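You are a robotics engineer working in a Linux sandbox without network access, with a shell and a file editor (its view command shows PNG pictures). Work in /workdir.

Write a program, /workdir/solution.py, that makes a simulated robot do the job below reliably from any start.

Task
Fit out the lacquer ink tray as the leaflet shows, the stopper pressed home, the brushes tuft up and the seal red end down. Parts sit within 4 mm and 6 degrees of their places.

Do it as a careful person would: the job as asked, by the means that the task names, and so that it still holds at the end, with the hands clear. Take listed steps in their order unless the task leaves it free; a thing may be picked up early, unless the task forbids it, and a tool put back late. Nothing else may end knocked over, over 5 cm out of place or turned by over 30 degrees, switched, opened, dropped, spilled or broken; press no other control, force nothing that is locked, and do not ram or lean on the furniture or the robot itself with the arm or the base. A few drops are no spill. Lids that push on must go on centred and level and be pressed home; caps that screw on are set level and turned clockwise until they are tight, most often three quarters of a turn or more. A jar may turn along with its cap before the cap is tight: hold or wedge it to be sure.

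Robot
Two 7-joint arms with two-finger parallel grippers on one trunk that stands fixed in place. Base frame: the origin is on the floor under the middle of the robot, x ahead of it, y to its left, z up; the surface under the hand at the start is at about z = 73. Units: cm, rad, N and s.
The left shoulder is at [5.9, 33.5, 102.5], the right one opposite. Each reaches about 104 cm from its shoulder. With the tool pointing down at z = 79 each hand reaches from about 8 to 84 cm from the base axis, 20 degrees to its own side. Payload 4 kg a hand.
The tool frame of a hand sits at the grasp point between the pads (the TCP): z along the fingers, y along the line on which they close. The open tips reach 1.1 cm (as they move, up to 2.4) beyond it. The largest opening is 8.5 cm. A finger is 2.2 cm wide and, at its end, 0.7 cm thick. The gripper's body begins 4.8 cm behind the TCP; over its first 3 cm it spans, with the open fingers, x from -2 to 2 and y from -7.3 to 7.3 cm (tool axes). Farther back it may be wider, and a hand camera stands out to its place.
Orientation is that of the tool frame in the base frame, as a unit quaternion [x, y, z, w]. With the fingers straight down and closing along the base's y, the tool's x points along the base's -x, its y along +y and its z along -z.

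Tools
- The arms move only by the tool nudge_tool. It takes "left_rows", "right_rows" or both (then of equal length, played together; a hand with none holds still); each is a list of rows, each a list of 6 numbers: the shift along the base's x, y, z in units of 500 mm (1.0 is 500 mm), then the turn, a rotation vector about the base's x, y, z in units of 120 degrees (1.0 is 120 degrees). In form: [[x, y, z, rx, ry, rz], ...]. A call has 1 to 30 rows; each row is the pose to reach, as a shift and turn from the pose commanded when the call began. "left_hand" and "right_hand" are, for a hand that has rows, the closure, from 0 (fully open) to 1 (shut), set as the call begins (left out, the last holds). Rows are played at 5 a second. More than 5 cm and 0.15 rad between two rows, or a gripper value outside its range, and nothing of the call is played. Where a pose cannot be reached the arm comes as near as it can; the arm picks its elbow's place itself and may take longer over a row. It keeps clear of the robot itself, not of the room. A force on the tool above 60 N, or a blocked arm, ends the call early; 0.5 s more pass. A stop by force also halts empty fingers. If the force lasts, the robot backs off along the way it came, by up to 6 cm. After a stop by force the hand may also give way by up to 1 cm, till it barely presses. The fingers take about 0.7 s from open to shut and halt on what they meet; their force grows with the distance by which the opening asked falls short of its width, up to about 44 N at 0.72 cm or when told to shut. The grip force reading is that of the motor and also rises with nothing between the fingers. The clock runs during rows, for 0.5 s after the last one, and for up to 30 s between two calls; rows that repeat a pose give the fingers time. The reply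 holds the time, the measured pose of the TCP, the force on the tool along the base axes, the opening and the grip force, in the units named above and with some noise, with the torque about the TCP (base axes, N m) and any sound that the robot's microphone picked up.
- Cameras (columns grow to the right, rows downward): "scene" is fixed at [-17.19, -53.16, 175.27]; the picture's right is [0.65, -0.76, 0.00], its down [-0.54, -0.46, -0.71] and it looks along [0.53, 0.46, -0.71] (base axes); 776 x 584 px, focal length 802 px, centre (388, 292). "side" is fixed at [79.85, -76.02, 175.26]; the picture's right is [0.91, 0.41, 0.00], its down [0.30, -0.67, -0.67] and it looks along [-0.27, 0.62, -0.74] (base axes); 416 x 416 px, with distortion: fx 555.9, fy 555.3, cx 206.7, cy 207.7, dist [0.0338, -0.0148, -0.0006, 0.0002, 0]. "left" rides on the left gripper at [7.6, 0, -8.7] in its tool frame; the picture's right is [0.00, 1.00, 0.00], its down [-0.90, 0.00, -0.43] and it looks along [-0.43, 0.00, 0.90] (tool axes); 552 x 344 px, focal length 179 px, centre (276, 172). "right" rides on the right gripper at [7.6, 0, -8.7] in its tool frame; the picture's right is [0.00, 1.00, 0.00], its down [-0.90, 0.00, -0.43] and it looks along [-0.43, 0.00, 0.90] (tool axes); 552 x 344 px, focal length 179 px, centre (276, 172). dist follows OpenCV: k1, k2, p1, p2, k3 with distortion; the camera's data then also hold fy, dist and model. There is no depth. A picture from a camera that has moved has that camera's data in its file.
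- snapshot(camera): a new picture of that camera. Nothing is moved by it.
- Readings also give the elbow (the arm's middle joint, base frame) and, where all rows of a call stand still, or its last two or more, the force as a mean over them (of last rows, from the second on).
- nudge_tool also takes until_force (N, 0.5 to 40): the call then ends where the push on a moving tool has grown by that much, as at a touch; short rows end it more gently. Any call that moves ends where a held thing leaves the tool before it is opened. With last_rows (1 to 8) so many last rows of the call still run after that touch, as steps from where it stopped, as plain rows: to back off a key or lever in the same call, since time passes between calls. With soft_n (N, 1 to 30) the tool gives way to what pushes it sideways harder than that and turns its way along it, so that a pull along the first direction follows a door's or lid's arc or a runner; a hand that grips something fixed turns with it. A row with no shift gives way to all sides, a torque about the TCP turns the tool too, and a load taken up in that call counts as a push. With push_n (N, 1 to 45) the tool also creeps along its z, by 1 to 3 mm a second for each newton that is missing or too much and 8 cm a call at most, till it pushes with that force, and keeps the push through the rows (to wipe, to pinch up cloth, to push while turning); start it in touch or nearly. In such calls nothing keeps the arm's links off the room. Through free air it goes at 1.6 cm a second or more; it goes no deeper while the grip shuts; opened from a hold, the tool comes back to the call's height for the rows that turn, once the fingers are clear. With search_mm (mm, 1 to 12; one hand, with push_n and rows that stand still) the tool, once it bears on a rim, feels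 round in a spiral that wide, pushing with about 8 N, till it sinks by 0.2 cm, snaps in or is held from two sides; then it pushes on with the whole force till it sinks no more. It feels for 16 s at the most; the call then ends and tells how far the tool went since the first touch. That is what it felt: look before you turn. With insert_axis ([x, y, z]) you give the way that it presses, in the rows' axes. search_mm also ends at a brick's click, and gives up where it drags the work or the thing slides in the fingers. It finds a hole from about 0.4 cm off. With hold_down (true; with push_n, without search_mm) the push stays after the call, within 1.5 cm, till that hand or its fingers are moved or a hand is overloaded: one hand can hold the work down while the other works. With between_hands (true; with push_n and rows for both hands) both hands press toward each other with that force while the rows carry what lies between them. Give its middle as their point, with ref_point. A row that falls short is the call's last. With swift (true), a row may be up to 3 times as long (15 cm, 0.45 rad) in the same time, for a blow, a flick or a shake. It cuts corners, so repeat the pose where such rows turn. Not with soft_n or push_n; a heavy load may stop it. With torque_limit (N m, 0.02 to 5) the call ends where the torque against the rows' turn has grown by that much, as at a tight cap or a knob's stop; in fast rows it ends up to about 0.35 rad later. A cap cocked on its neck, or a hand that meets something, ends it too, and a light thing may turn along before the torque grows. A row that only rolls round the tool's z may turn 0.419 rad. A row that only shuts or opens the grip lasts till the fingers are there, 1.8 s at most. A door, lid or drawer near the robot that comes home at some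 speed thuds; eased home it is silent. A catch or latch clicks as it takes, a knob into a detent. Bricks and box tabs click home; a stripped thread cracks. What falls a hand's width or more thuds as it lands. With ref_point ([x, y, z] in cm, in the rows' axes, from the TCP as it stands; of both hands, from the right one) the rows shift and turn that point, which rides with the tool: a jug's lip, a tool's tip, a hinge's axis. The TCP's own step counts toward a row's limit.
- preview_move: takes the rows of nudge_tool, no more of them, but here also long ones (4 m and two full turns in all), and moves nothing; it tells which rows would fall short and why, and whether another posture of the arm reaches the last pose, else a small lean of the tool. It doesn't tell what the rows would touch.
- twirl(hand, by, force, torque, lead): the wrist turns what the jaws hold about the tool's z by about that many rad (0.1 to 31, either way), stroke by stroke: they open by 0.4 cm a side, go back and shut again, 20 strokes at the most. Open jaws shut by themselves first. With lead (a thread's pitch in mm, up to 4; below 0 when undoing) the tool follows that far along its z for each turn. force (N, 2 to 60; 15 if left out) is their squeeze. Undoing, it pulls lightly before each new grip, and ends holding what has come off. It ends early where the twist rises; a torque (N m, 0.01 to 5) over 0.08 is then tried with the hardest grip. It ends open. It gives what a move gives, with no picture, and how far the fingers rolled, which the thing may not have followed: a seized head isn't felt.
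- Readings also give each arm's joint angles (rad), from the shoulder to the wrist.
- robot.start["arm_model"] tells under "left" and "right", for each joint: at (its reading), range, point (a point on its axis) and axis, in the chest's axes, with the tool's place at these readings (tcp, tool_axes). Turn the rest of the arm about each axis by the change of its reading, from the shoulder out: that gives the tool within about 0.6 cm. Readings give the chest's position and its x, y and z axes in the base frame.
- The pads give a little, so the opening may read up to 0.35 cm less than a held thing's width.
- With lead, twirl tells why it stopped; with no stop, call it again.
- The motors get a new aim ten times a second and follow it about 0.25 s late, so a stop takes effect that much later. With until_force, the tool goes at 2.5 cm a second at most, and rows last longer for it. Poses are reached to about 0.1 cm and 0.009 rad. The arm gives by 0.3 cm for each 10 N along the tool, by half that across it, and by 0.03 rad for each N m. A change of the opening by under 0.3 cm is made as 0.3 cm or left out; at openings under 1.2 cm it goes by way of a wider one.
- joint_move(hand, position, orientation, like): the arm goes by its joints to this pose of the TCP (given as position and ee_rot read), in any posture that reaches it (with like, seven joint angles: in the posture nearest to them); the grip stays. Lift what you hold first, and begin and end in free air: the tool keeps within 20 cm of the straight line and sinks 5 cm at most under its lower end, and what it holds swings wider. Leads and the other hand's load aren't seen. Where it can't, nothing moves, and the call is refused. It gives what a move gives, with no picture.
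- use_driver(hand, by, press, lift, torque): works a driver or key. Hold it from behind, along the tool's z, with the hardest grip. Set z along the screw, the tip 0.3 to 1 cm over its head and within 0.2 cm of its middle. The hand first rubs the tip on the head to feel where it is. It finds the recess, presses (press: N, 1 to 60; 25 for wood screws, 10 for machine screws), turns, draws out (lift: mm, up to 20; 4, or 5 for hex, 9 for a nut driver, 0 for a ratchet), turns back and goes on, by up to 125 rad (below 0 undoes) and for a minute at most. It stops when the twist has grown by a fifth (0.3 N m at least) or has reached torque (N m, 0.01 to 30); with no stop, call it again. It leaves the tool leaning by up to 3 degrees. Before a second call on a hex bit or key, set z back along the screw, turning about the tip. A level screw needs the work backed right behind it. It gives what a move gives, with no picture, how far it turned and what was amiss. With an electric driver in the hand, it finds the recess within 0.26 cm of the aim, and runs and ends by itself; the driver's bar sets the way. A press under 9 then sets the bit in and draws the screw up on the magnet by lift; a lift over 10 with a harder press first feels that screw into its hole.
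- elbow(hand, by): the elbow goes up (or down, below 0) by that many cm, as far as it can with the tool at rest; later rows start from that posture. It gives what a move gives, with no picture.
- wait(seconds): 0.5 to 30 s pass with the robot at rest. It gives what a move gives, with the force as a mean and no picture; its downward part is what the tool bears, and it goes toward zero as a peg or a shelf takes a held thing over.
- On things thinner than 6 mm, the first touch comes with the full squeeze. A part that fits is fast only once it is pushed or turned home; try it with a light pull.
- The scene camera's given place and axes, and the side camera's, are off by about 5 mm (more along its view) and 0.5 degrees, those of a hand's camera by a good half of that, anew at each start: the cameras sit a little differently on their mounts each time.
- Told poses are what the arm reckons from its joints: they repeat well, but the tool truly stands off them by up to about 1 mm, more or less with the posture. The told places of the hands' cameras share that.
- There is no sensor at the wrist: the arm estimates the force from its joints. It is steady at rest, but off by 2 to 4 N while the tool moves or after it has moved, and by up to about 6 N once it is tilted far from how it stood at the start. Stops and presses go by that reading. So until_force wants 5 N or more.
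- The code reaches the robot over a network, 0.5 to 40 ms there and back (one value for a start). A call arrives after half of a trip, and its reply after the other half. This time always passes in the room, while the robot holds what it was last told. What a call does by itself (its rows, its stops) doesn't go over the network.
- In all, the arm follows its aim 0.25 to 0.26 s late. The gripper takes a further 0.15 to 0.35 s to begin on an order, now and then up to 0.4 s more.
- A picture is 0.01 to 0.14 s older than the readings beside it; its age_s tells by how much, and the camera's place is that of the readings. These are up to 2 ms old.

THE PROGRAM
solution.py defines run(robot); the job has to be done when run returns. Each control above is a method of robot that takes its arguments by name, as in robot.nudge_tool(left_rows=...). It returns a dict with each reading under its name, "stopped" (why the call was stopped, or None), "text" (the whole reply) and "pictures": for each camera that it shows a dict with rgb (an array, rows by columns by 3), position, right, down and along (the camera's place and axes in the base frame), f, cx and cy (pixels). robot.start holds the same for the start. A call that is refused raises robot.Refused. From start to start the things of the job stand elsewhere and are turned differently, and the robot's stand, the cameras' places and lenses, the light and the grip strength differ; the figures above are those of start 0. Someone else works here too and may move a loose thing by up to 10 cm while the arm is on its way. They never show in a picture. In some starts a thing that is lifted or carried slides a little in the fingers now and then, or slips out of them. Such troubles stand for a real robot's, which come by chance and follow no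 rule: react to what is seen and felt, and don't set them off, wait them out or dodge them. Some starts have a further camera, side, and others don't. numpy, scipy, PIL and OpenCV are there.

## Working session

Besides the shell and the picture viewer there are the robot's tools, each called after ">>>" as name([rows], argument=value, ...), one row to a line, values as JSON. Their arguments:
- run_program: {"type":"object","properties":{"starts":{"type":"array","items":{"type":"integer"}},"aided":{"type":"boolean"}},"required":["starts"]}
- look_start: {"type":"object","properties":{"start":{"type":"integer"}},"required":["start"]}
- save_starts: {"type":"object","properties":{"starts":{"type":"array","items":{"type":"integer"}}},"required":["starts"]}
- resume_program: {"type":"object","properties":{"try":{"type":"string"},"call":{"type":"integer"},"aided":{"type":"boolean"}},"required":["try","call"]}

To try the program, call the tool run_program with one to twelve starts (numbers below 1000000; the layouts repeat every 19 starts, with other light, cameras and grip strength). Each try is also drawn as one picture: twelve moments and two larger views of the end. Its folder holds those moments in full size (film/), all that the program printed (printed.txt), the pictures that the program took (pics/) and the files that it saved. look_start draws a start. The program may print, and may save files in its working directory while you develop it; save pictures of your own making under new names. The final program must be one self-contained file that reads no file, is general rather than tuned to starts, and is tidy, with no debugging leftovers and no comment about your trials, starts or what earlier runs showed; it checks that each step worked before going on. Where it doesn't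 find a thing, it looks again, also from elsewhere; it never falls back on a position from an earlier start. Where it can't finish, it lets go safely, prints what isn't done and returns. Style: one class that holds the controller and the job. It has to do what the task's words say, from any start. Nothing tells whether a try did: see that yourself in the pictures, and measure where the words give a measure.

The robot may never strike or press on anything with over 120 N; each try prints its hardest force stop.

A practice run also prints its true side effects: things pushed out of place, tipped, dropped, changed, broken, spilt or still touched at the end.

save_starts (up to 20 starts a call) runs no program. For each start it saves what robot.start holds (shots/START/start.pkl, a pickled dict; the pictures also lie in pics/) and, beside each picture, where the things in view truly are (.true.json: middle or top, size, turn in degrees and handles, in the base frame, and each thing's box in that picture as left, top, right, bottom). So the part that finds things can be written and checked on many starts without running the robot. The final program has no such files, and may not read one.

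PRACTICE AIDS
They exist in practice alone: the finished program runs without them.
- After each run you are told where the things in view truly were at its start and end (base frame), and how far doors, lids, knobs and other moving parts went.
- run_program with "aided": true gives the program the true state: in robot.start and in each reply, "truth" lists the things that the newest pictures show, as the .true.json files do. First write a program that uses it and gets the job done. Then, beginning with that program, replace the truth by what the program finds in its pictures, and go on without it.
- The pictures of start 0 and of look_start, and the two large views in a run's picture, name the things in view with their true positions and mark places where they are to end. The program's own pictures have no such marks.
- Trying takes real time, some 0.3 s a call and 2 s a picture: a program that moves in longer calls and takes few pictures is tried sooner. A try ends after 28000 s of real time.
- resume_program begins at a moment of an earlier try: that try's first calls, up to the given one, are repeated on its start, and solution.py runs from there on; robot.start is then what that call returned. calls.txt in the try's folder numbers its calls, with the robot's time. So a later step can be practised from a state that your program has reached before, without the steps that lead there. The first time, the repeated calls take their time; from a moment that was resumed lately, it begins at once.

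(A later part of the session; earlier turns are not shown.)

View /workdir/v/a.png

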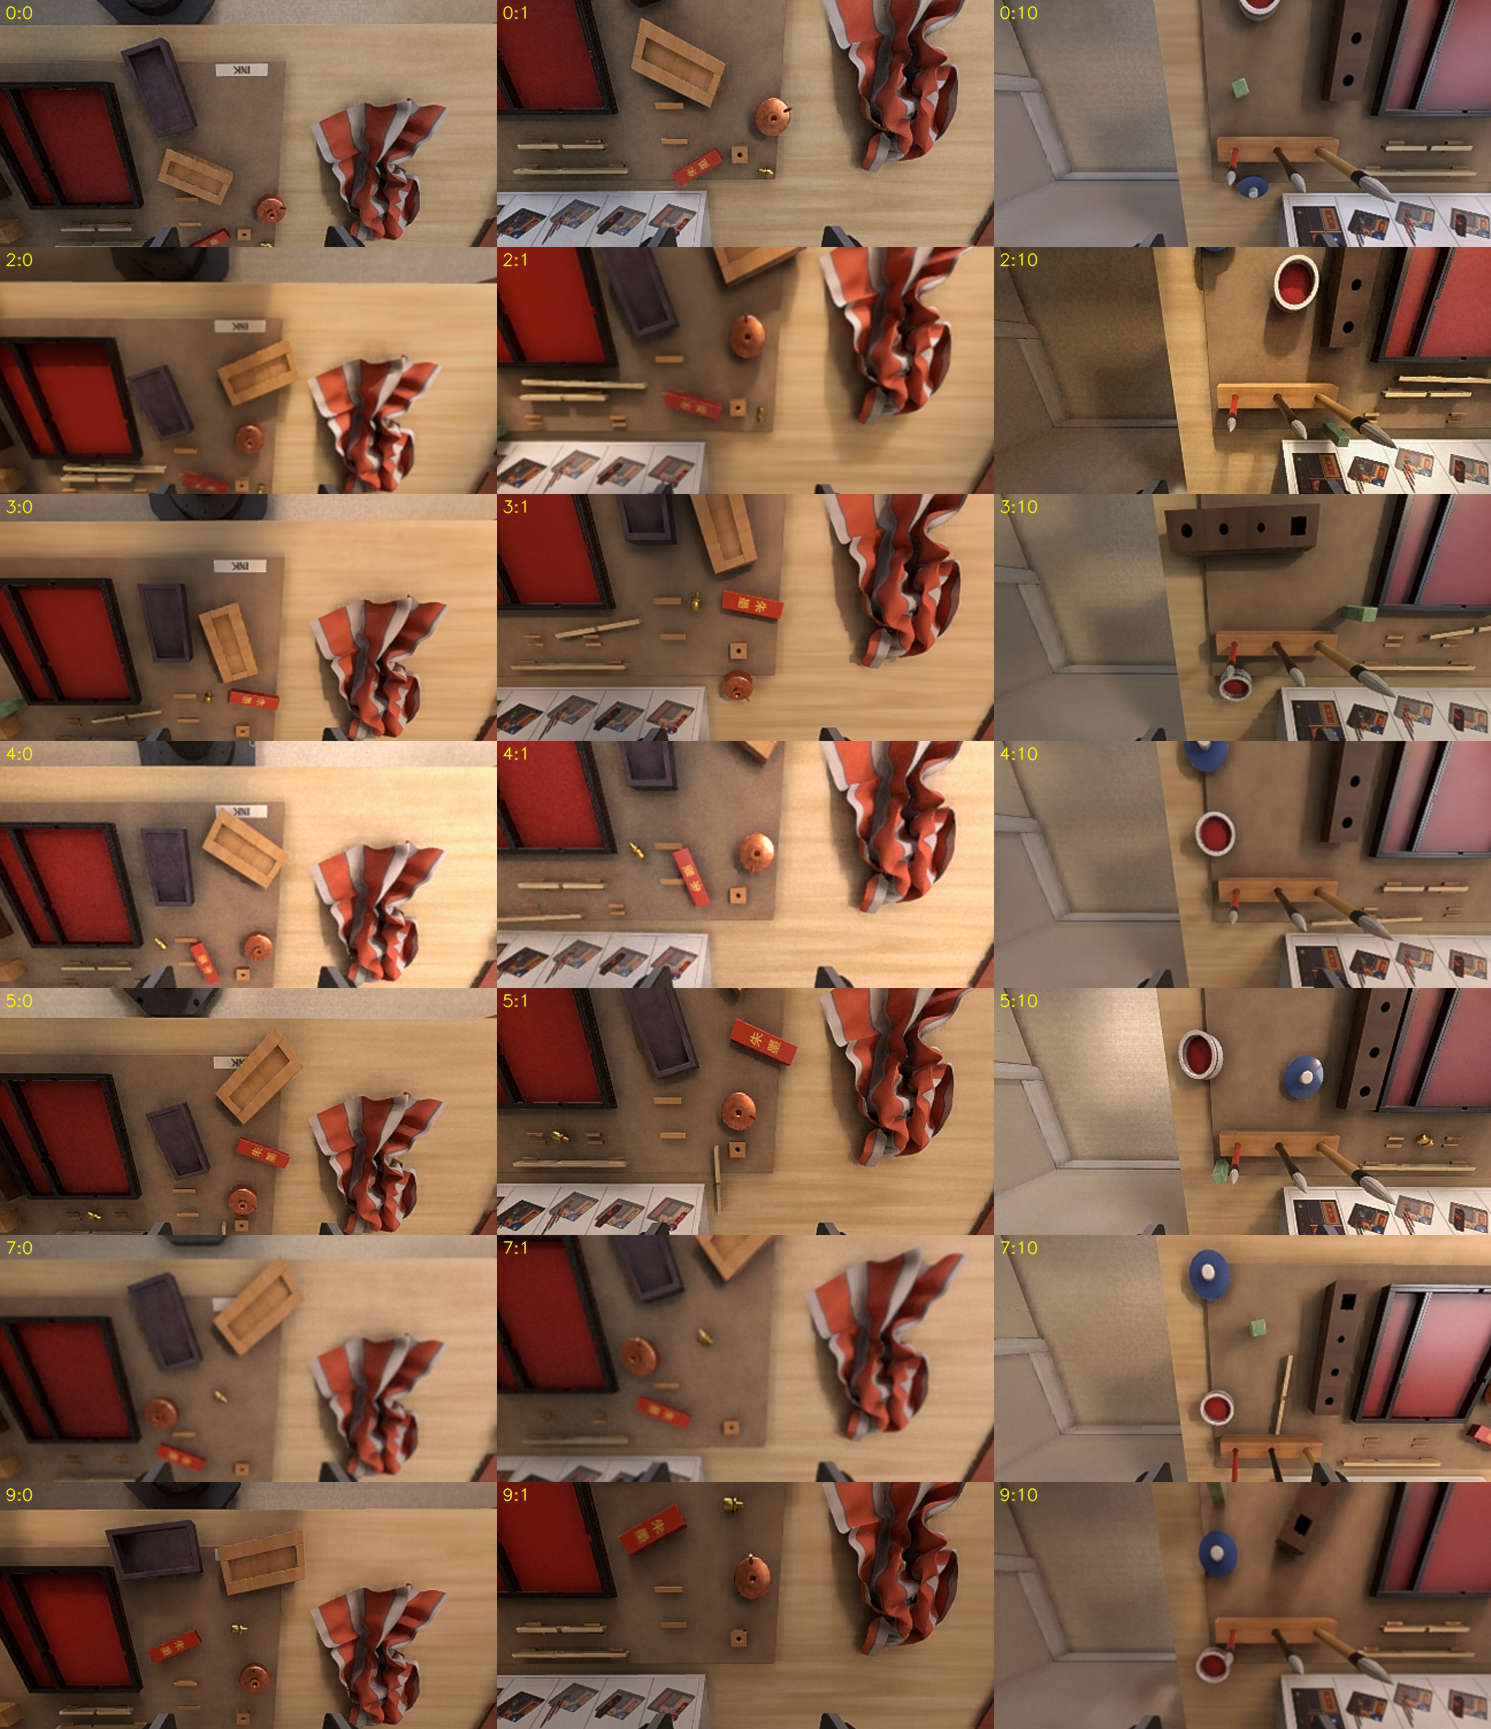

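```bash
mkdir -p /workdir/src; cd /workdir; cat > src/a_geometry.py <<'EOF'
"""Fits out the lacquer ink tray as its leaflet shows.

Every part is modelled by convex solids and found by fitting that model to pictures of the hand
cameras. A planner picks a grasp that is clear both where the part lies and where it belongs,
each part is set in by touch, and every step is checked before the next one begins.
Lengths are in cm, angles in degrees unless said otherwise, and a pose is a 4 x 4 matrix.
"""
import itertools
from types import SimpleNamespace

import cv2
import numpy as np
from scipy.spatial.transform import Rotation


# ---------------------------------------------------------------------------------- geometry

def shift(x=0.0, y=0.0, z=0.0):
    pose = np.eye(4)
    pose[:3, 3] = x, y, z
    return pose


def turn(axis, degrees):
    pose = np.eye(4)
    i, j = {"x": (1, 2), "y": (2, 0), "z": (0, 1)}[axis]
    cos, sin = np.cos(np.radians(degrees)), np.sin(np.radians(degrees))
    pose[i, i], pose[i, j], pose[j, i], pose[j, j] = cos, -sin, sin, cos
    return pose


def rigid(steps):
    """Poses from six numbers each: a shift and a rotation vector (rad)."""
    steps = np.asarray(steps, float)
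    poses = np.zeros(steps.shape[:-1] + (4, 4))
    poses[..., :3, :3] = Rotation.from_rotvec(steps[..., 3:]).as_matrix()
    poses[..., :3, 3] = steps[..., :3]
    poses[..., 3, 3] = 1.0
    return poses


def stepped(pose, steps, about=None):
    """The pose shifted along the base axes and turned about a point, its origin by default."""
    about = pose[:3, 3] if about is None else about
    return shift(*about) @ rigid(steps) @ shift(*-about) @ pose


def difference(start, end):
    """The step that leads from one pose to another."""
    rotation = Rotation.from_matrix(end[:3, :3] @ start[:3, :3].T)
    return np.r_[end[:3, 3] - start[:3, 3], rotation.as_rotvec()]


def inverse(pose):
    return np.linalg.inv(pose)


def carry(pose, points):
    """Points taken through one pose, or through each of a stack of poses."""
    moved = points @ np.swapaxes(pose[..., :3, :3], -1, -2)
    return moved + (pose[:3, 3] if pose.ndim == 2 else pose[..., None, :3, 3])


def unit(vectors):
    return vectors / np.maximum(np.linalg.norm(vectors, axis=-1, keepdims=True), 1e-9)


def angle(one, other):
    return np.degrees(np.arccos(np.clip(unit(one) @ unit(other), -1.0, 1.0)))


def prism(lower, upper, material):
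    """The convex solid between two rings of corners, each running counter-clockwise."""
    corners = np.vstack([lower, upper]).astype(float)
    lower, upper = np.split(corners, 2)
    sides = np.cross(np.roll(lower + upper, -1, 0) - lower - upper, upper - lower)
    top = np.cross(lower[1] - lower[0], lower[2] - lower[1])
    normals = unit(np.vstack([sides, top, -top]))
    return SimpleNamespace(corners=corners, normals=normals, material=material,
                           offsets=(corners @ normals.T).max(0))


def box(xs, ys, zs, material):
    ring = [(xs[0], ys[0]), (xs[1], ys[0]), (xs[1], ys[1]), (xs[0], ys[1])]
    return prism([(*p, zs[0]) for p in ring], [(*p, zs[1]) for p in ring], material)


def block(width, length, zs, material, at=(0.0, 0.0)):
    return box(at[0] + np.array([-0.5, 0.5]) * width, at[1] + np.array([-0.5, 0.5]) * length,
               zs, material)


def drum(radii, zs, material, at=(0.0, 0.0)):
    """An upright cylinder, or with two radii a cone."""
    radii = np.broadcast_to(radii, 2)
    count = 24 if radii.max() > 1.0 else 16
    phase = np.arange(count) * 2 * np.pi / count
    ring = np.c_[np.cos(phase), np.sin(phase), np.zeros(count)] / np.cos(np.pi / count) ** 0.5
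    return prism(*(ring * r + (*at, z) for r, z in zip(radii, zs)), material)


def placed(pose, solids):
    result = []
    for solid in solids:
        normals = solid.normals @ pose[:3, :3].T
        result.append(SimpleNamespace(corners=carry(pose, solid.corners), normals=normals,
                                      offsets=solid.offsets + normals @ pose[:3, 3],
                                      material=solid.material))
    return result


def clearance(points, solids, limit=3.0):
    """How far each point is from the solids, up to a limit; below 0 it is inside one."""
    result = np.full(len(points), float(limit))
    low, high = points.min(0) - limit, points.max(0) + limit
    for solid in solids:
        if (solid.corners.max(0) > low).all() and (solid.corners.min(0) < high).all():
            result = np.minimum(result, (solid.normals @ points.T - solid.offsets[:, None]).max(0))
    return result


def strike(solid, origin, rays):
    """How far along each ray the solid is met (inf for a miss), and on which face."""
    slope = (solid.normals @ rays.T) + 1e-12
    reach = (solid.offsets - solid.normals @ origin)[:, None] / slope
    enter = np.where(slope < 0, reach, -np.inf)
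    near, far = enter.max(0), np.where(slope > 0, reach, np.inf).min(0)
    return np.where((near < far) & (near > 0), near, np.inf), enter.argmax(0)


def edge_points(solids, spacing):
    """Points along all edges of the solids, with the direction and the length that each stands for."""
    rows = []
    for solid in solids:
        lower, upper = np.split(solid.corners, 2)
        for a, b in zip(np.vstack([lower, upper, lower]),
                        np.vstack([np.roll(lower, -1, 0), np.roll(upper, -1, 0), upper])):
            length = np.linalg.norm(b - a)
            if length > 0.04:
                count = int(length / spacing + 0.987)
                for share in (np.arange(count) + 0.5) / count:
                    rows.append([*(a + share * (b - a)), *((b - a) / length), length / count])
    rows = np.array(rows)
    rows = rows[clearance(rows[:, :3], solids) > -0.004]
    return SimpleNamespace(points=rows[:, :3], along=rows[:, 3:6], length=rows[:, 6])


def hull_points(solids, spacing):
    """Points that cover the edges and the side faces of the solids."""
    points = []
    for solid in solids:
        lower, upper = np.split(solid.corners, 2)
        levels = int(np.linalg.norm(upper - lower, axis=1).max() / spacing + 1.9)
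        for level in np.linspace(0, 1, levels):
            ring = lower + level * (upper - lower)
            if len(ring) > 4:
                stride = max(1, min(4, int(spacing / np.linalg.norm(ring[1] - ring[0]))))
                points.extend(ring[::stride])
                continue
            for a, b in zip(ring, np.roll(ring, -1, 0)):
                count = int(np.linalg.norm(b - a) / spacing + 0.999)
                points.extend(np.linspace(a, b, count, endpoint=False))
    return np.array(points)


# ------------------------------------------------------------------------------------ the arms

SIDE = {"left": 1.0, "right": -1.0}
SHOULDER = np.array([6.0, 33.0, 102.48])
UPPER_ARM, FOREARM, WRIST = 42.08, 31.43, 30.95
LINK_OFFSETS = 1.18, 1.29
JOINT_LIMITS = np.array([[-3.05, -2.2, -3.05, 0.035, -3.05, -2.04, -3.05],
                         [3.05, 2.2, 3.05, 2.53, 3.05, 2.04, 3.05]])
SWIVELS = np.radians(np.arange(-30, 81, 5.0))
DOWN = np.diag([-1.0, 1.0, -1.0, 1.0])


def mirrored(hand, pose):
    """The right arm is the mirror image of the left one."""
    mirror = np.diag([1.0, SIDE[hand], 1.0, 1.0])
    return mirror @ pose @ mirror


def forward(hand, joints):
    """The tool's pose at these joint angles, and the places of the elbow and the wrist."""
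    q = np.degrees(joints)
    elbow = (shift(*SHOULDER) @ turn("z", -q[0]) @ turn("y", q[1])
             @ shift(0, LINK_OFFSETS[0], UPPER_ARM) @ turn("z", q[2]))
    wrist = elbow @ turn("y", q[3]) @ shift(0, LINK_OFFSETS[1], FOREARM) @ turn("z", q[4])
    tool = wrist @ turn("y", q[5]) @ turn("z", q[6] - 180) @ shift(z=WRIST)
    return tuple(mirrored(hand, pose) for pose in (tool, elbow, wrist))


def postures(hand, tool):
    """Joint angles for this pose over the elbow's circle, and how awkward each set is."""
    tool = mirrored(hand, tool)
    up, (tool_x, _, tool_z) = np.array([0.0, 0.0, 1.0]), tool[:3, :3].T
    line = aim = np.tile(tool[:3, 3] - WRIST * tool_z - SHOULDER, (len(SWIVELS), 1))
    for _ in range(3):
        span = np.linalg.norm(aim, axis=1, keepdims=True)
        way = aim / span
        outward = unit(np.cross(up, way))
        bulge = np.cos(SWIVELS)[:, None] * np.cross(way, outward) + np.sin(SWIVELS)[:, None] * outward
        cosine = np.clip((UPPER_ARM ** 2 + span ** 2 - FOREARM ** 2) / (2 * UPPER_ARM * span), -1, 0.9999)
        upper = cosine * way + np.sqrt(1 - cosine ** 2) * bulge
        fore = unit(aim - UPPER_ARM * upper)
        axis2, axis4 = unit(np.cross(up, upper)), unit(np.cross(bulge, way))
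        aim = line - LINK_OFFSETS[0] * axis2 - LINK_OFFSETS[1] * axis4
    axis6 = unit(np.cross(fore, tool_z))
    axis6 *= np.where((axis6 * axis4).sum(1, keepdims=True) < 0, -1, 1)

    def swing(a, b, axis):
        return np.arctan2((np.cross(a, b) * axis).sum(-1), (a * b).sum(-1))

    joints = np.stack([-np.arctan2(upper[:, 1], upper[:, 0]), np.arccos(upper[:, 2]),
                       swing(axis2, axis4, upper), swing(upper, fore, axis4),
                       swing(axis4, axis6, fore), swing(fore, tool_z, axis6),
                       swing(np.cross(axis6, tool_z), -tool_x, tool_z)], 1)
    room = np.minimum(joints - JOINT_LIMITS[0], JOINT_LIMITS[1] - joints)
    cost = (0.3 * (SWIVELS - 0.35) ** 2 + 6 * (np.maximum(0.4 - room, 0) ** 2).sum(1)
            + 6 * np.maximum(0.3 - joints[:, 1], 0) ** 2 + 4 * np.maximum(0.35 - abs(joints[:, 5]), 0) ** 2
            + 0.5 * np.maximum(abs(joints[:, 4]) - 1.0, 0) ** 2)
    unusable = (room.min(1) < 0.08) | (span[:, 0] > UPPER_ARM + FOREARM - 0.5) | (joints[:, 1] < 0.1)
    return joints, np.where(unusable, np.inf, cost)
EOF
cat > t_kin.py <<'EOF'
exec(open('src/a_geometry.py').read())
import pickle,time
np.set_printoptions(precision=2,suppress=True,linewidth=200)
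for s in (0,9):
  for v in pickle.load(open(f'runs/005_start{s}/views.pkl','rb'))['views'][2::4]:
    h=v['cam'];r=v['read']; T=np.eye(4);T[:3,:3]=Rotation.from_quat(r[h+'_ee_rot']).as_matrix();T[:3,3]=r[h+'_position']
    q=np.array(r[h+'_joint angles']); t=time.time(); J,c=postures(h,T); t=time.time()-t; k=c.argmin()
    print(h,difference(T,forward(h,q)[0]),q,J[k],round(c[k],2),difference(T,forward(h,J[k])[0]),round(t*1e3,1))
EOF
python3 t_kin.py
```

```text
left [ 0.99  2.04 -1.39  0.    0.    0.  ] [-0.02  0.9  -0.73  0.83  0.55  1.56  2.65] [ 0.07  0.84 -0.54  0.84  0.4   1.54  2.68] 0.01 [-0.  0.  0. -0.  0.  0.] 1.0
left [ 1.39  2.23  0.06 -0.   -0.   -0.  ] [ 0.59  0.63  0.06  1.61 -0.04  0.9  -0.34] [ 0.27  0.69 -0.54  1.6   0.41  0.98 -0.77] 0.0 [-0. -0.  0.  0.  0. -0.] 0.6
right [ 1.12 -1.47 -1.91  0.    0.   -0.  ] [-0.14  0.98 -1.06  0.85  0.81  1.63  2.56] [-0.01  0.85 -0.66  0.87  0.47  1.55  2.67] 0.01 [-0.  0.  0. -0.  0.  0.] 0.6
right [ 1.62 -1.55 -1.29 -0.    0.    0.  ] [ 0.36  0.93 -0.7   1.24  0.6   1.18  0.49] [ 0.5   0.86 -0.46  1.24  0.38  1.13  0.59] 0.0 [-0. -0.  0. -0.  0. -0.] 0.6
left [ 1.24  1.89 -1.07 -0.   -0.   -0.  ] [ 0.23  0.96 -0.56  0.62  0.46  1.64  2.59] [ 0.31  0.93 -0.4   0.62  0.33  1.63  2.6 ] 0.0 [-0.  0.  0. -0. -0.  0.] 0.7
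left [ 1.64  2.08  0.33  0.   -0.   -0.  ] [ 0.81  0.75  0.19  1.37 -0.14  1.04 -0.43] [ 0.49  0.79 -0.48  1.36  0.38  1.09 -0.86] 0.0 [-0.  0.  0.  0. -0.  0.] 0.6
right [ 0.93 -1.26 -1.99  0.   -0.   -0.  ] [-0.36  1.01 -1.24  0.92  0.94  1.67  2.64] [-0.29  0.89 -0.97  0.93  0.7   1.6   2.71] 0.08 [-0.  0.  0.  0.  0.  0.] 0.5
right [ 1.43 -1.66 -1.51  0.   -0.    0.  ] [ 0.08  0.88 -0.85  1.48  0.71  1.11  0.5 ] [ 0.29  0.75 -0.51  1.49  0.4   1.01  0.67] 0.0 [-0. -0.  0. -0.  0.  0.] 0.6
```

```bash
cd /workdir && ls -la && cat src/a_geometry.py && cat t_kin.py && cat base.py util.py mont.py
```

```text
total 52
drwxr-xr-x  8 agent agent 4096 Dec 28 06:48 .
drwxr-xr-x 22 root  root  4096 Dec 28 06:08 ..
-rw-r--r--  1 agent agent 1466 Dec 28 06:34 base.py
-rw-r--r--  1 agent agent  843 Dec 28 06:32 mont.py
drwxr-xr-x  2 agent agent 4096 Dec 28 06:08 pics
drwxr-xr-x 15 agent agent 4096 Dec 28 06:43 runs
drwxr-xr-x 21 agent agent 4096 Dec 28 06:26 shots
-rw-r--r--  1 agent agent 2378 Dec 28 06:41 solution.py
drwxr-xr-x  2 agent agent 4096 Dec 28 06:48 src
drwxr-xr-x  3 agent agent 4096 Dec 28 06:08 start0
-rw-r--r--  1 agent agent  552 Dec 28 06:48 t_kin.py
-rw-r--r--  1 agent agent 1152 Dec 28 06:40 util.py
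drwxr-xr-x  2 agent agent 4096 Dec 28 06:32 v
"""Fits out the lacquer ink tray as its leaflet shows.

Every part is modelled by convex solids and found by fitting that model to pictures of the hand
cameras. A planner picks a grasp that is clear both where the part lies and where it belongs,
each part is set in by touch, and every step is checked before the next one begins.
Lengths are in cm, angles in degrees unless said otherwise, and a pose is a 4 x 4 matrix.
"""
import itertools
from types import SimpleNamespace

import cv2
import numpy as np
from scipy.spatial.transform import Rotation


# ---------------------------------------------------------------------------------- geometry

def shift(x=0.0, y=0.0, z=0.0):
    pose = np.eye(4)
    pose[:3, 3] = x, y, z
    return pose


def turn(axis, degrees):
    pose = np.eye(4)
    i, j = {"x": (1, 2), "y": (2, 0), "z": (0, 1)}[axis]
    cos, sin = np.cos(np.radians(degrees)), np.sin(np.radians(degrees))
    pose[i, i], pose[i, j], pose[j, i], pose[j, j] = cos, -sin, sin, cos
    return pose


def rigid(steps):
    """Poses from six numbers each: a shift and a rotation vector (rad)."""
    steps = np.asarray(steps, float)
    poses = np.zeros(steps.shape[:-1] + (4, 4))
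    poses[..., :3, :3] = Rotation.from_rotvec(steps[..., 3:]).as_matrix()
    poses[..., :3, 3] = steps[..., :3]
    poses[..., 3, 3] = 1.0
    return poses


def stepped(pose, steps, about=None):
    """The pose shifted along the base axes and turned about a point, its origin by default."""
    about = pose[:3, 3] if about is None else about
    return shift(*about) @ rigid(steps) @ shift(*-about) @ pose


def difference(start, end):
    """The step that leads from one pose to another."""
    rotation = Rotation.from_matrix(end[:3, :3] @ start[:3, :3].T)
    return np.r_[end[:3, 3] - start[:3, 3], rotation.as_rotvec()]


def inverse(pose):
    return np.linalg.inv(pose)


def carry(pose, points):
    """Points taken through one pose, or through each of a stack of poses."""
    moved = points @ np.swapaxes(pose[..., :3, :3], -1, -2)
    return moved + (pose[:3, 3] if pose.ndim == 2 else pose[..., None, :3, 3])


def unit(vectors):
    return vectors / np.maximum(np.linalg.norm(vectors, axis=-1, keepdims=True), 1e-9)


def angle(one, other):
    return np.degrees(np.arccos(np.clip(unit(one) @ unit(other), -1.0, 1.0)))


def prism(lower, upper, material):
    """The convex solid between two rings of corners, each running counter-clockwise."""
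    corners = np.vstack([lower, upper]).astype(float)
    lower, upper = np.split(corners, 2)
    sides = np.cross(np.roll(lower + upper, -1, 0) - lower - upper, upper - lower)
    top = np.cross(lower[1] - lower[0], lower[2] - lower[1])
    normals = unit(np.vstack([sides, top, -top]))
    return SimpleNamespace(corners=corners, normals=normals, material=material,
                           offsets=(corners @ normals.T).max(0))


def box(xs, ys, zs, material):
    ring = [(xs[0], ys[0]), (xs[1], ys[0]), (xs[1], ys[1]), (xs[0], ys[1])]
    return prism([(*p, zs[0]) for p in ring], [(*p, zs[1]) for p in ring], material)


def block(width, length, zs, material, at=(0.0, 0.0)):
    return box(at[0] + np.array([-0.5, 0.5]) * width, at[1] + np.array([-0.5, 0.5]) * length,
               zs, material)


def drum(radii, zs, material, at=(0.0, 0.0)):
    """An upright cylinder, or with two radii a cone."""
    radii = np.broadcast_to(radii, 2)
    count = 24 if radii.max() > 1.0 else 16
    phase = np.arange(count) * 2 * np.pi / count
    ring = np.c_[np.cos(phase), np.sin(phase), np.zeros(count)] / np.cos(np.pi / count) ** 0.5
    return prism(*(ring * r + (*at, z) for r, z in zip(radii, zs)), material)


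def placed(pose, solids):
    result = []
    for solid in solids:
        normals = solid.normals @ pose[:3, :3].T
        result.append(SimpleNamespace(corners=carry(pose, solid.corners), normals=normals,
                                      offsets=solid.offsets + normals @ pose[:3, 3],
                                      material=solid.material))
    return result


def clearance(points, solids, limit=3.0):
    """How far each point is from the solids, up to a limit; below 0 it is inside one."""
    result = np.full(len(points), float(limit))
    low, high = points.min(0) - limit, points.max(0) + limit
    for solid in solids:
        if (solid.corners.max(0) > low).all() and (solid.corners.min(0) < high).all():
            result = np.minimum(result, (solid.normals @ points.T - solid.offsets[:, None]).max(0))
    return result


def strike(solid, origin, rays):
    """How far along each ray the solid is met (inf for a miss), and on which face."""
    slope = (solid.normals @ rays.T) + 1e-12
    reach = (solid.offsets - solid.normals @ origin)[:, None] / slope
    enter = np.where(slope < 0, reach, -np.inf)
    near, far = enter.max(0), np.where(slope > 0, reach, np.inf).min(0)
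    return np.where((near < far) & (near > 0), near, np.inf), enter.argmax(0)


def edge_points(solids, spacing):
    """Points along all edges of the solids, with the direction and the length that each stands for."""
    rows = []
    for solid in solids:
        lower, upper = np.split(solid.corners, 2)
        for a, b in zip(np.vstack([lower, upper, lower]),
                        np.vstack([np.roll(lower, -1, 0), np.roll(upper, -1, 0), upper])):
            length = np.linalg.norm(b - a)
            if length > 0.04:
                count = int(length / spacing + 0.987)
                for share in (np.arange(count) + 0.5) / count:
                    rows.append([*(a + share * (b - a)), *((b - a) / length), length / count])
    rows = np.array(rows)
    rows = rows[clearance(rows[:, :3], solids) > -0.004]
    return SimpleNamespace(points=rows[:, :3], along=rows[:, 3:6], length=rows[:, 6])


def hull_points(solids, spacing):
    """Points that cover the edges and the side faces of the solids."""
    points = []
    for solid in solids:
        lower, upper = np.split(solid.corners, 2)
        levels = int(np.linalg.norm(upper - lower, axis=1).max() / spacing + 1.9)
        for level in np.linspace(0, 1, levels):
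            ring = lower + level * (upper - lower)
            if len(ring) > 4:
                stride = max(1, min(4, int(spacing / np.linalg.norm(ring[1] - ring[0]))))
                points.extend(ring[::stride])
                continue
            for a, b in zip(ring, np.roll(ring, -1, 0)):
                count = int(np.linalg.norm(b - a) / spacing + 0.999)
                points.extend(np.linspace(a, b, count, endpoint=False))
    return np.array(points)


# ------------------------------------------------------------------------------------ the arms

SIDE = {"left": 1.0, "right": -1.0}
SHOULDER = np.array([6.0, 33.0, 102.48])
UPPER_ARM, FOREARM, WRIST = 42.08, 31.43, 30.95
LINK_OFFSETS = 1.18, 1.29
JOINT_LIMITS = np.array([[-3.05, -2.2, -3.05, 0.035, -3.05, -2.04, -3.05],
                         [3.05, 2.2, 3.05, 2.53, 3.05, 2.04, 3.05]])
SWIVELS = np.radians(np.arange(-30, 81, 5.0))
DOWN = np.diag([-1.0, 1.0, -1.0, 1.0])


def mirrored(hand, pose):
    """The right arm is the mirror image of the left one."""
    mirror = np.diag([1.0, SIDE[hand], 1.0, 1.0])
    return mirror @ pose @ mirror


def forward(hand, joints):
    """The tool's pose at these joint angles, and the places of the elbow and the wrist."""
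    q = np.degrees(joints)
    elbow = (shift(*SHOULDER) @ turn("z", -q[0]) @ turn("y", q[1])
             @ shift(0, LINK_OFFSETS[0], UPPER_ARM) @ turn("z", q[2]))
    wrist = elbow @ turn("y", q[3]) @ shift(0, LINK_OFFSETS[1], FOREARM) @ turn("z", q[4])
    tool = wrist @ turn("y", q[5]) @ turn("z", q[6] - 180) @ shift(z=WRIST)
    return tuple(mirrored(hand, pose) for pose in (tool, elbow, wrist))


def postures(hand, tool):
    """Joint angles for this pose over the elbow's circle, and how awkward each set is."""
    tool = mirrored(hand, tool)
    up, (tool_x, _, tool_z) = np.array([0.0, 0.0, 1.0]), tool[:3, :3].T
    line = aim = np.tile(tool[:3, 3] - WRIST * tool_z - SHOULDER, (len(SWIVELS), 1))
    for _ in range(3):
        span = np.linalg.norm(aim, axis=1, keepdims=True)
        way = aim / span
        outward = unit(np.cross(up, way))
        bulge = np.cos(SWIVELS)[:, None] * np.cross(way, outward) + np.sin(SWIVELS)[:, None] * outward
        cosine = np.clip((UPPER_ARM ** 2 + span ** 2 - FOREARM ** 2) / (2 * UPPER_ARM * span), -1, 0.9999)
        upper = cosine * way + np.sqrt(1 - cosine ** 2) * bulge
        fore = unit(aim - UPPER_ARM * upper)
        axis2, axis4 = unit(np.cross(up, upper)), unit(np.cross(bulge, way))
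        aim = line - LINK_OFFSETS[0] * axis2 - LINK_OFFSETS[1] * axis4
    axis6 = unit(np.cross(fore, tool_z))
    axis6 *= np.where((axis6 * axis4).sum(1, keepdims=True) < 0, -1, 1)

    def swing(a, b, axis):
        return np.arctan2((np.cross(a, b) * axis).sum(-1), (a * b).sum(-1))

    joints = np.stack([-np.arctan2(upper[:, 1], upper[:, 0]), np.arccos(upper[:, 2]),
                       swing(axis2, axis4, upper), swing(upper, fore, axis4),
                       swing(axis4, axis6, fore), swing(fore, tool_z, axis6),
                       swing(np.cross(axis6, tool_z), -tool_x, tool_z)], 1)
    room = np.minimum(joints - JOINT_LIMITS[0], JOINT_LIMITS[1] - joints)
    cost = (0.3 * (SWIVELS - 0.35) ** 2 + 6 * (np.maximum(0.4 - room, 0) ** 2).sum(1)
            + 6 * np.maximum(0.3 - joints[:, 1], 0) ** 2 + 4 * np.maximum(0.35 - abs(joints[:, 5]), 0) ** 2
            + 0.5 * np.maximum(abs(joints[:, 4]) - 1.0, 0) ** 2)
    unusable = (room.min(1) < 0.08) | (span[:, 0] > UPPER_ARM + FOREARM - 0.5) | (joints[:, 1] < 0.1)
    return joints, np.where(unusable, np.inf, cost)
exec(open('src/a_geometry.py').read())
import pickle,time
np.set_printoptions(precision=2,suppress=True,linewidth=200)
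for s in (0,9):
  for v in pickle.load(open(f'runs/005_start{s}/views.pkl','rb'))['views'][2::4]:
    h=v['cam'];r=v['read']; T=np.eye(4);T[:3,:3]=Rotation.from_quat(r[h+'_ee_rot']).as_matrix();T[:3,3]=r[h+'_position']
    q=np.array(r[h+'_joint angles']); t=time.time(); J,c=postures(h,T); t=time.time()-t; k=c.argmin()
    print(h,difference(T,forward(h,q)[0]),q,J[k],round(c[k],2),difference(T,forward(h,J[k])[0]),round(t*1e3,1))
import numpy as np, pickle, cv2
from scipy.spatial.transform import Rotation as Rot

def down(yaw, pitch=0.0, roll=0.0):
    base = Rot.from_matrix(np.diag([-1.,1,-1]))
    return Rot.from_euler('z',yaw,degrees=True)*Rot.from_euler('y',-pitch,degrees=True)*Rot.from_euler('x',roll,degrees=True)*base

class B:
    def __init__(s, robot):
        s.r=robot; s.last=robot.start; s.views=[]
    def pose(s,h): return np.array(s.last[h+'_position'],float),Rot.from_quat(s.last[h+'_ee_rot'])
    def go(s,h,p,R=None,quiet=False,**kw):
        p0,R0=s.pose(h); p=np.array(p,float); R=R0 if R is None else R
        rv=(R*R0.inv()).as_rotvec()
        n=int(max(1,np.ceil(np.linalg.norm(p-p0)/4),np.ceil(np.linalg.norm(rv)/0.14)))
        rows=[[*((p-p0)*k/n/50),*(rv*k/n/np.radians(120))] for k in range(1,n+1)]
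        rows+= [rows[-1]]*2
        s.last=s.r.nudge_tool(**{h+'_rows':[[float(v) for v in r] for r in rows]},**kw)
        p1,R1=s.pose(h)
        if not quiet: print(h,p,np.round(p1-p,2),np.round((R1*R.inv()).as_rotvec(),3),s.last['stopped'],s.last[h+'_joint angles'],s.last[h+'_finger_gap'])
        return s.last
    def snap(s,cam,tag=''):
        r=s.r.snapshot(camera=cam)
        s.views.append(dict(cam=cam,tag=tag,pic=r['pictures'][cam],truth=r.get('truth'),read={k:v for k,v in s.last.items() if k not in('pictures','truth','text')}))
        return r
    def save(s):
        pickle.dump(dict(views=s.views,start=s.r.start),open('views.pkl','wb'))
import numpy as np, cv2, pickle
from scipy.spatial.transform import Rotation as Rot
def proj(pic,P):
    d=P-pic['position']; z=d@pic['along']
    return np.stack([pic['cx']+pic['f']*(d@pic['right'])/z,pic['cy']+pic['f']*(d@pic['down'])/z],-1)
def rect(pic,o,a,b,ra,rb,s=30,grid=1,off=-0.5,gain=1.0):
    A,Bq=np.meshgrid(np.arange(ra[0],ra[1],1/s),np.arange(rb[0],rb[1],1/s))
    P=np.array(o)+A[...,None]*np.array(a)+Bq[...,None]*np.array(b)
    u=(proj(pic,P)+off).astype(np.float32)
    im=cv2.remap(np.ascontiguousarray(pic['rgb'][:,:,::-1]),u[...,0],u[...,1],cv2.INTER_CUBIC)
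    if gain!=1: im=(255*(im/255.)**gain).astype(np.uint8)
    if grid:
        ov=im.copy()
        for x in np.arange(np.ceil(ra[0]/grid)*grid,ra[1],grid):
            X=int(round((x-ra[0])*s)); cv2.line(ov,(X,0),(X,im.shape[0]),(0,255,0),1); cv2.putText(im,'%g'%x,(X+1,im.shape[0]-3),0,0.35,(0,255,255),1)
        for y in np.arange(np.ceil(rb[0]/grid)*grid,rb[1],grid):
            Y=int(round((y-rb[0])*s)); cv2.line(ov,(0,Y),(im.shape[1],Y),(0,255,0),1); cv2.putText(im,'%g'%y,(1,Y-1),0,0.35,(0,255,255),1)
        im=cv2.addWeighted(im,0.8,ov,0.2,0)
    return im
import cv2,numpy as np,sys
def mont(files,out,cols=2,scale=1.5,crop=None,rot=False,labels=None):
    ims=[]
    for k,f in enumerate(files):
        im=cv2.imread(f) if isinstance(f,str) else f
        if crop: im=im[crop[1]:crop[3],crop[0]:crop[2]]
        if rot: im=im[::-1,::-1]
        im=cv2.resize(np.ascontiguousarray(im),None,fx=scale,fy=scale,interpolation=cv2.INTER_CUBIC)
        lab=labels[k] if labels else (f.split('/')[-1] if isinstance(f,str) else str(k))
        cv2.putText(im,lab,(5,18),0,0.55,(0,255,255),1,cv2.LINE_AA)
        ims.append(im)
    h=max(i.shape[0] for i in ims); w=max(i.shape[1] for i in ims)
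    ims=[np.pad(i,((0,h-i.shape[0]),(0,w-i.shape[1]),(0,0))) for i in ims]
    while len(ims)%cols: ims.append(ims[0]*0)
    cv2.imwrite(out,np.vstack([np.hstack(ims[i:i+cols]) for i in range(0,len(ims),cols)]))
```

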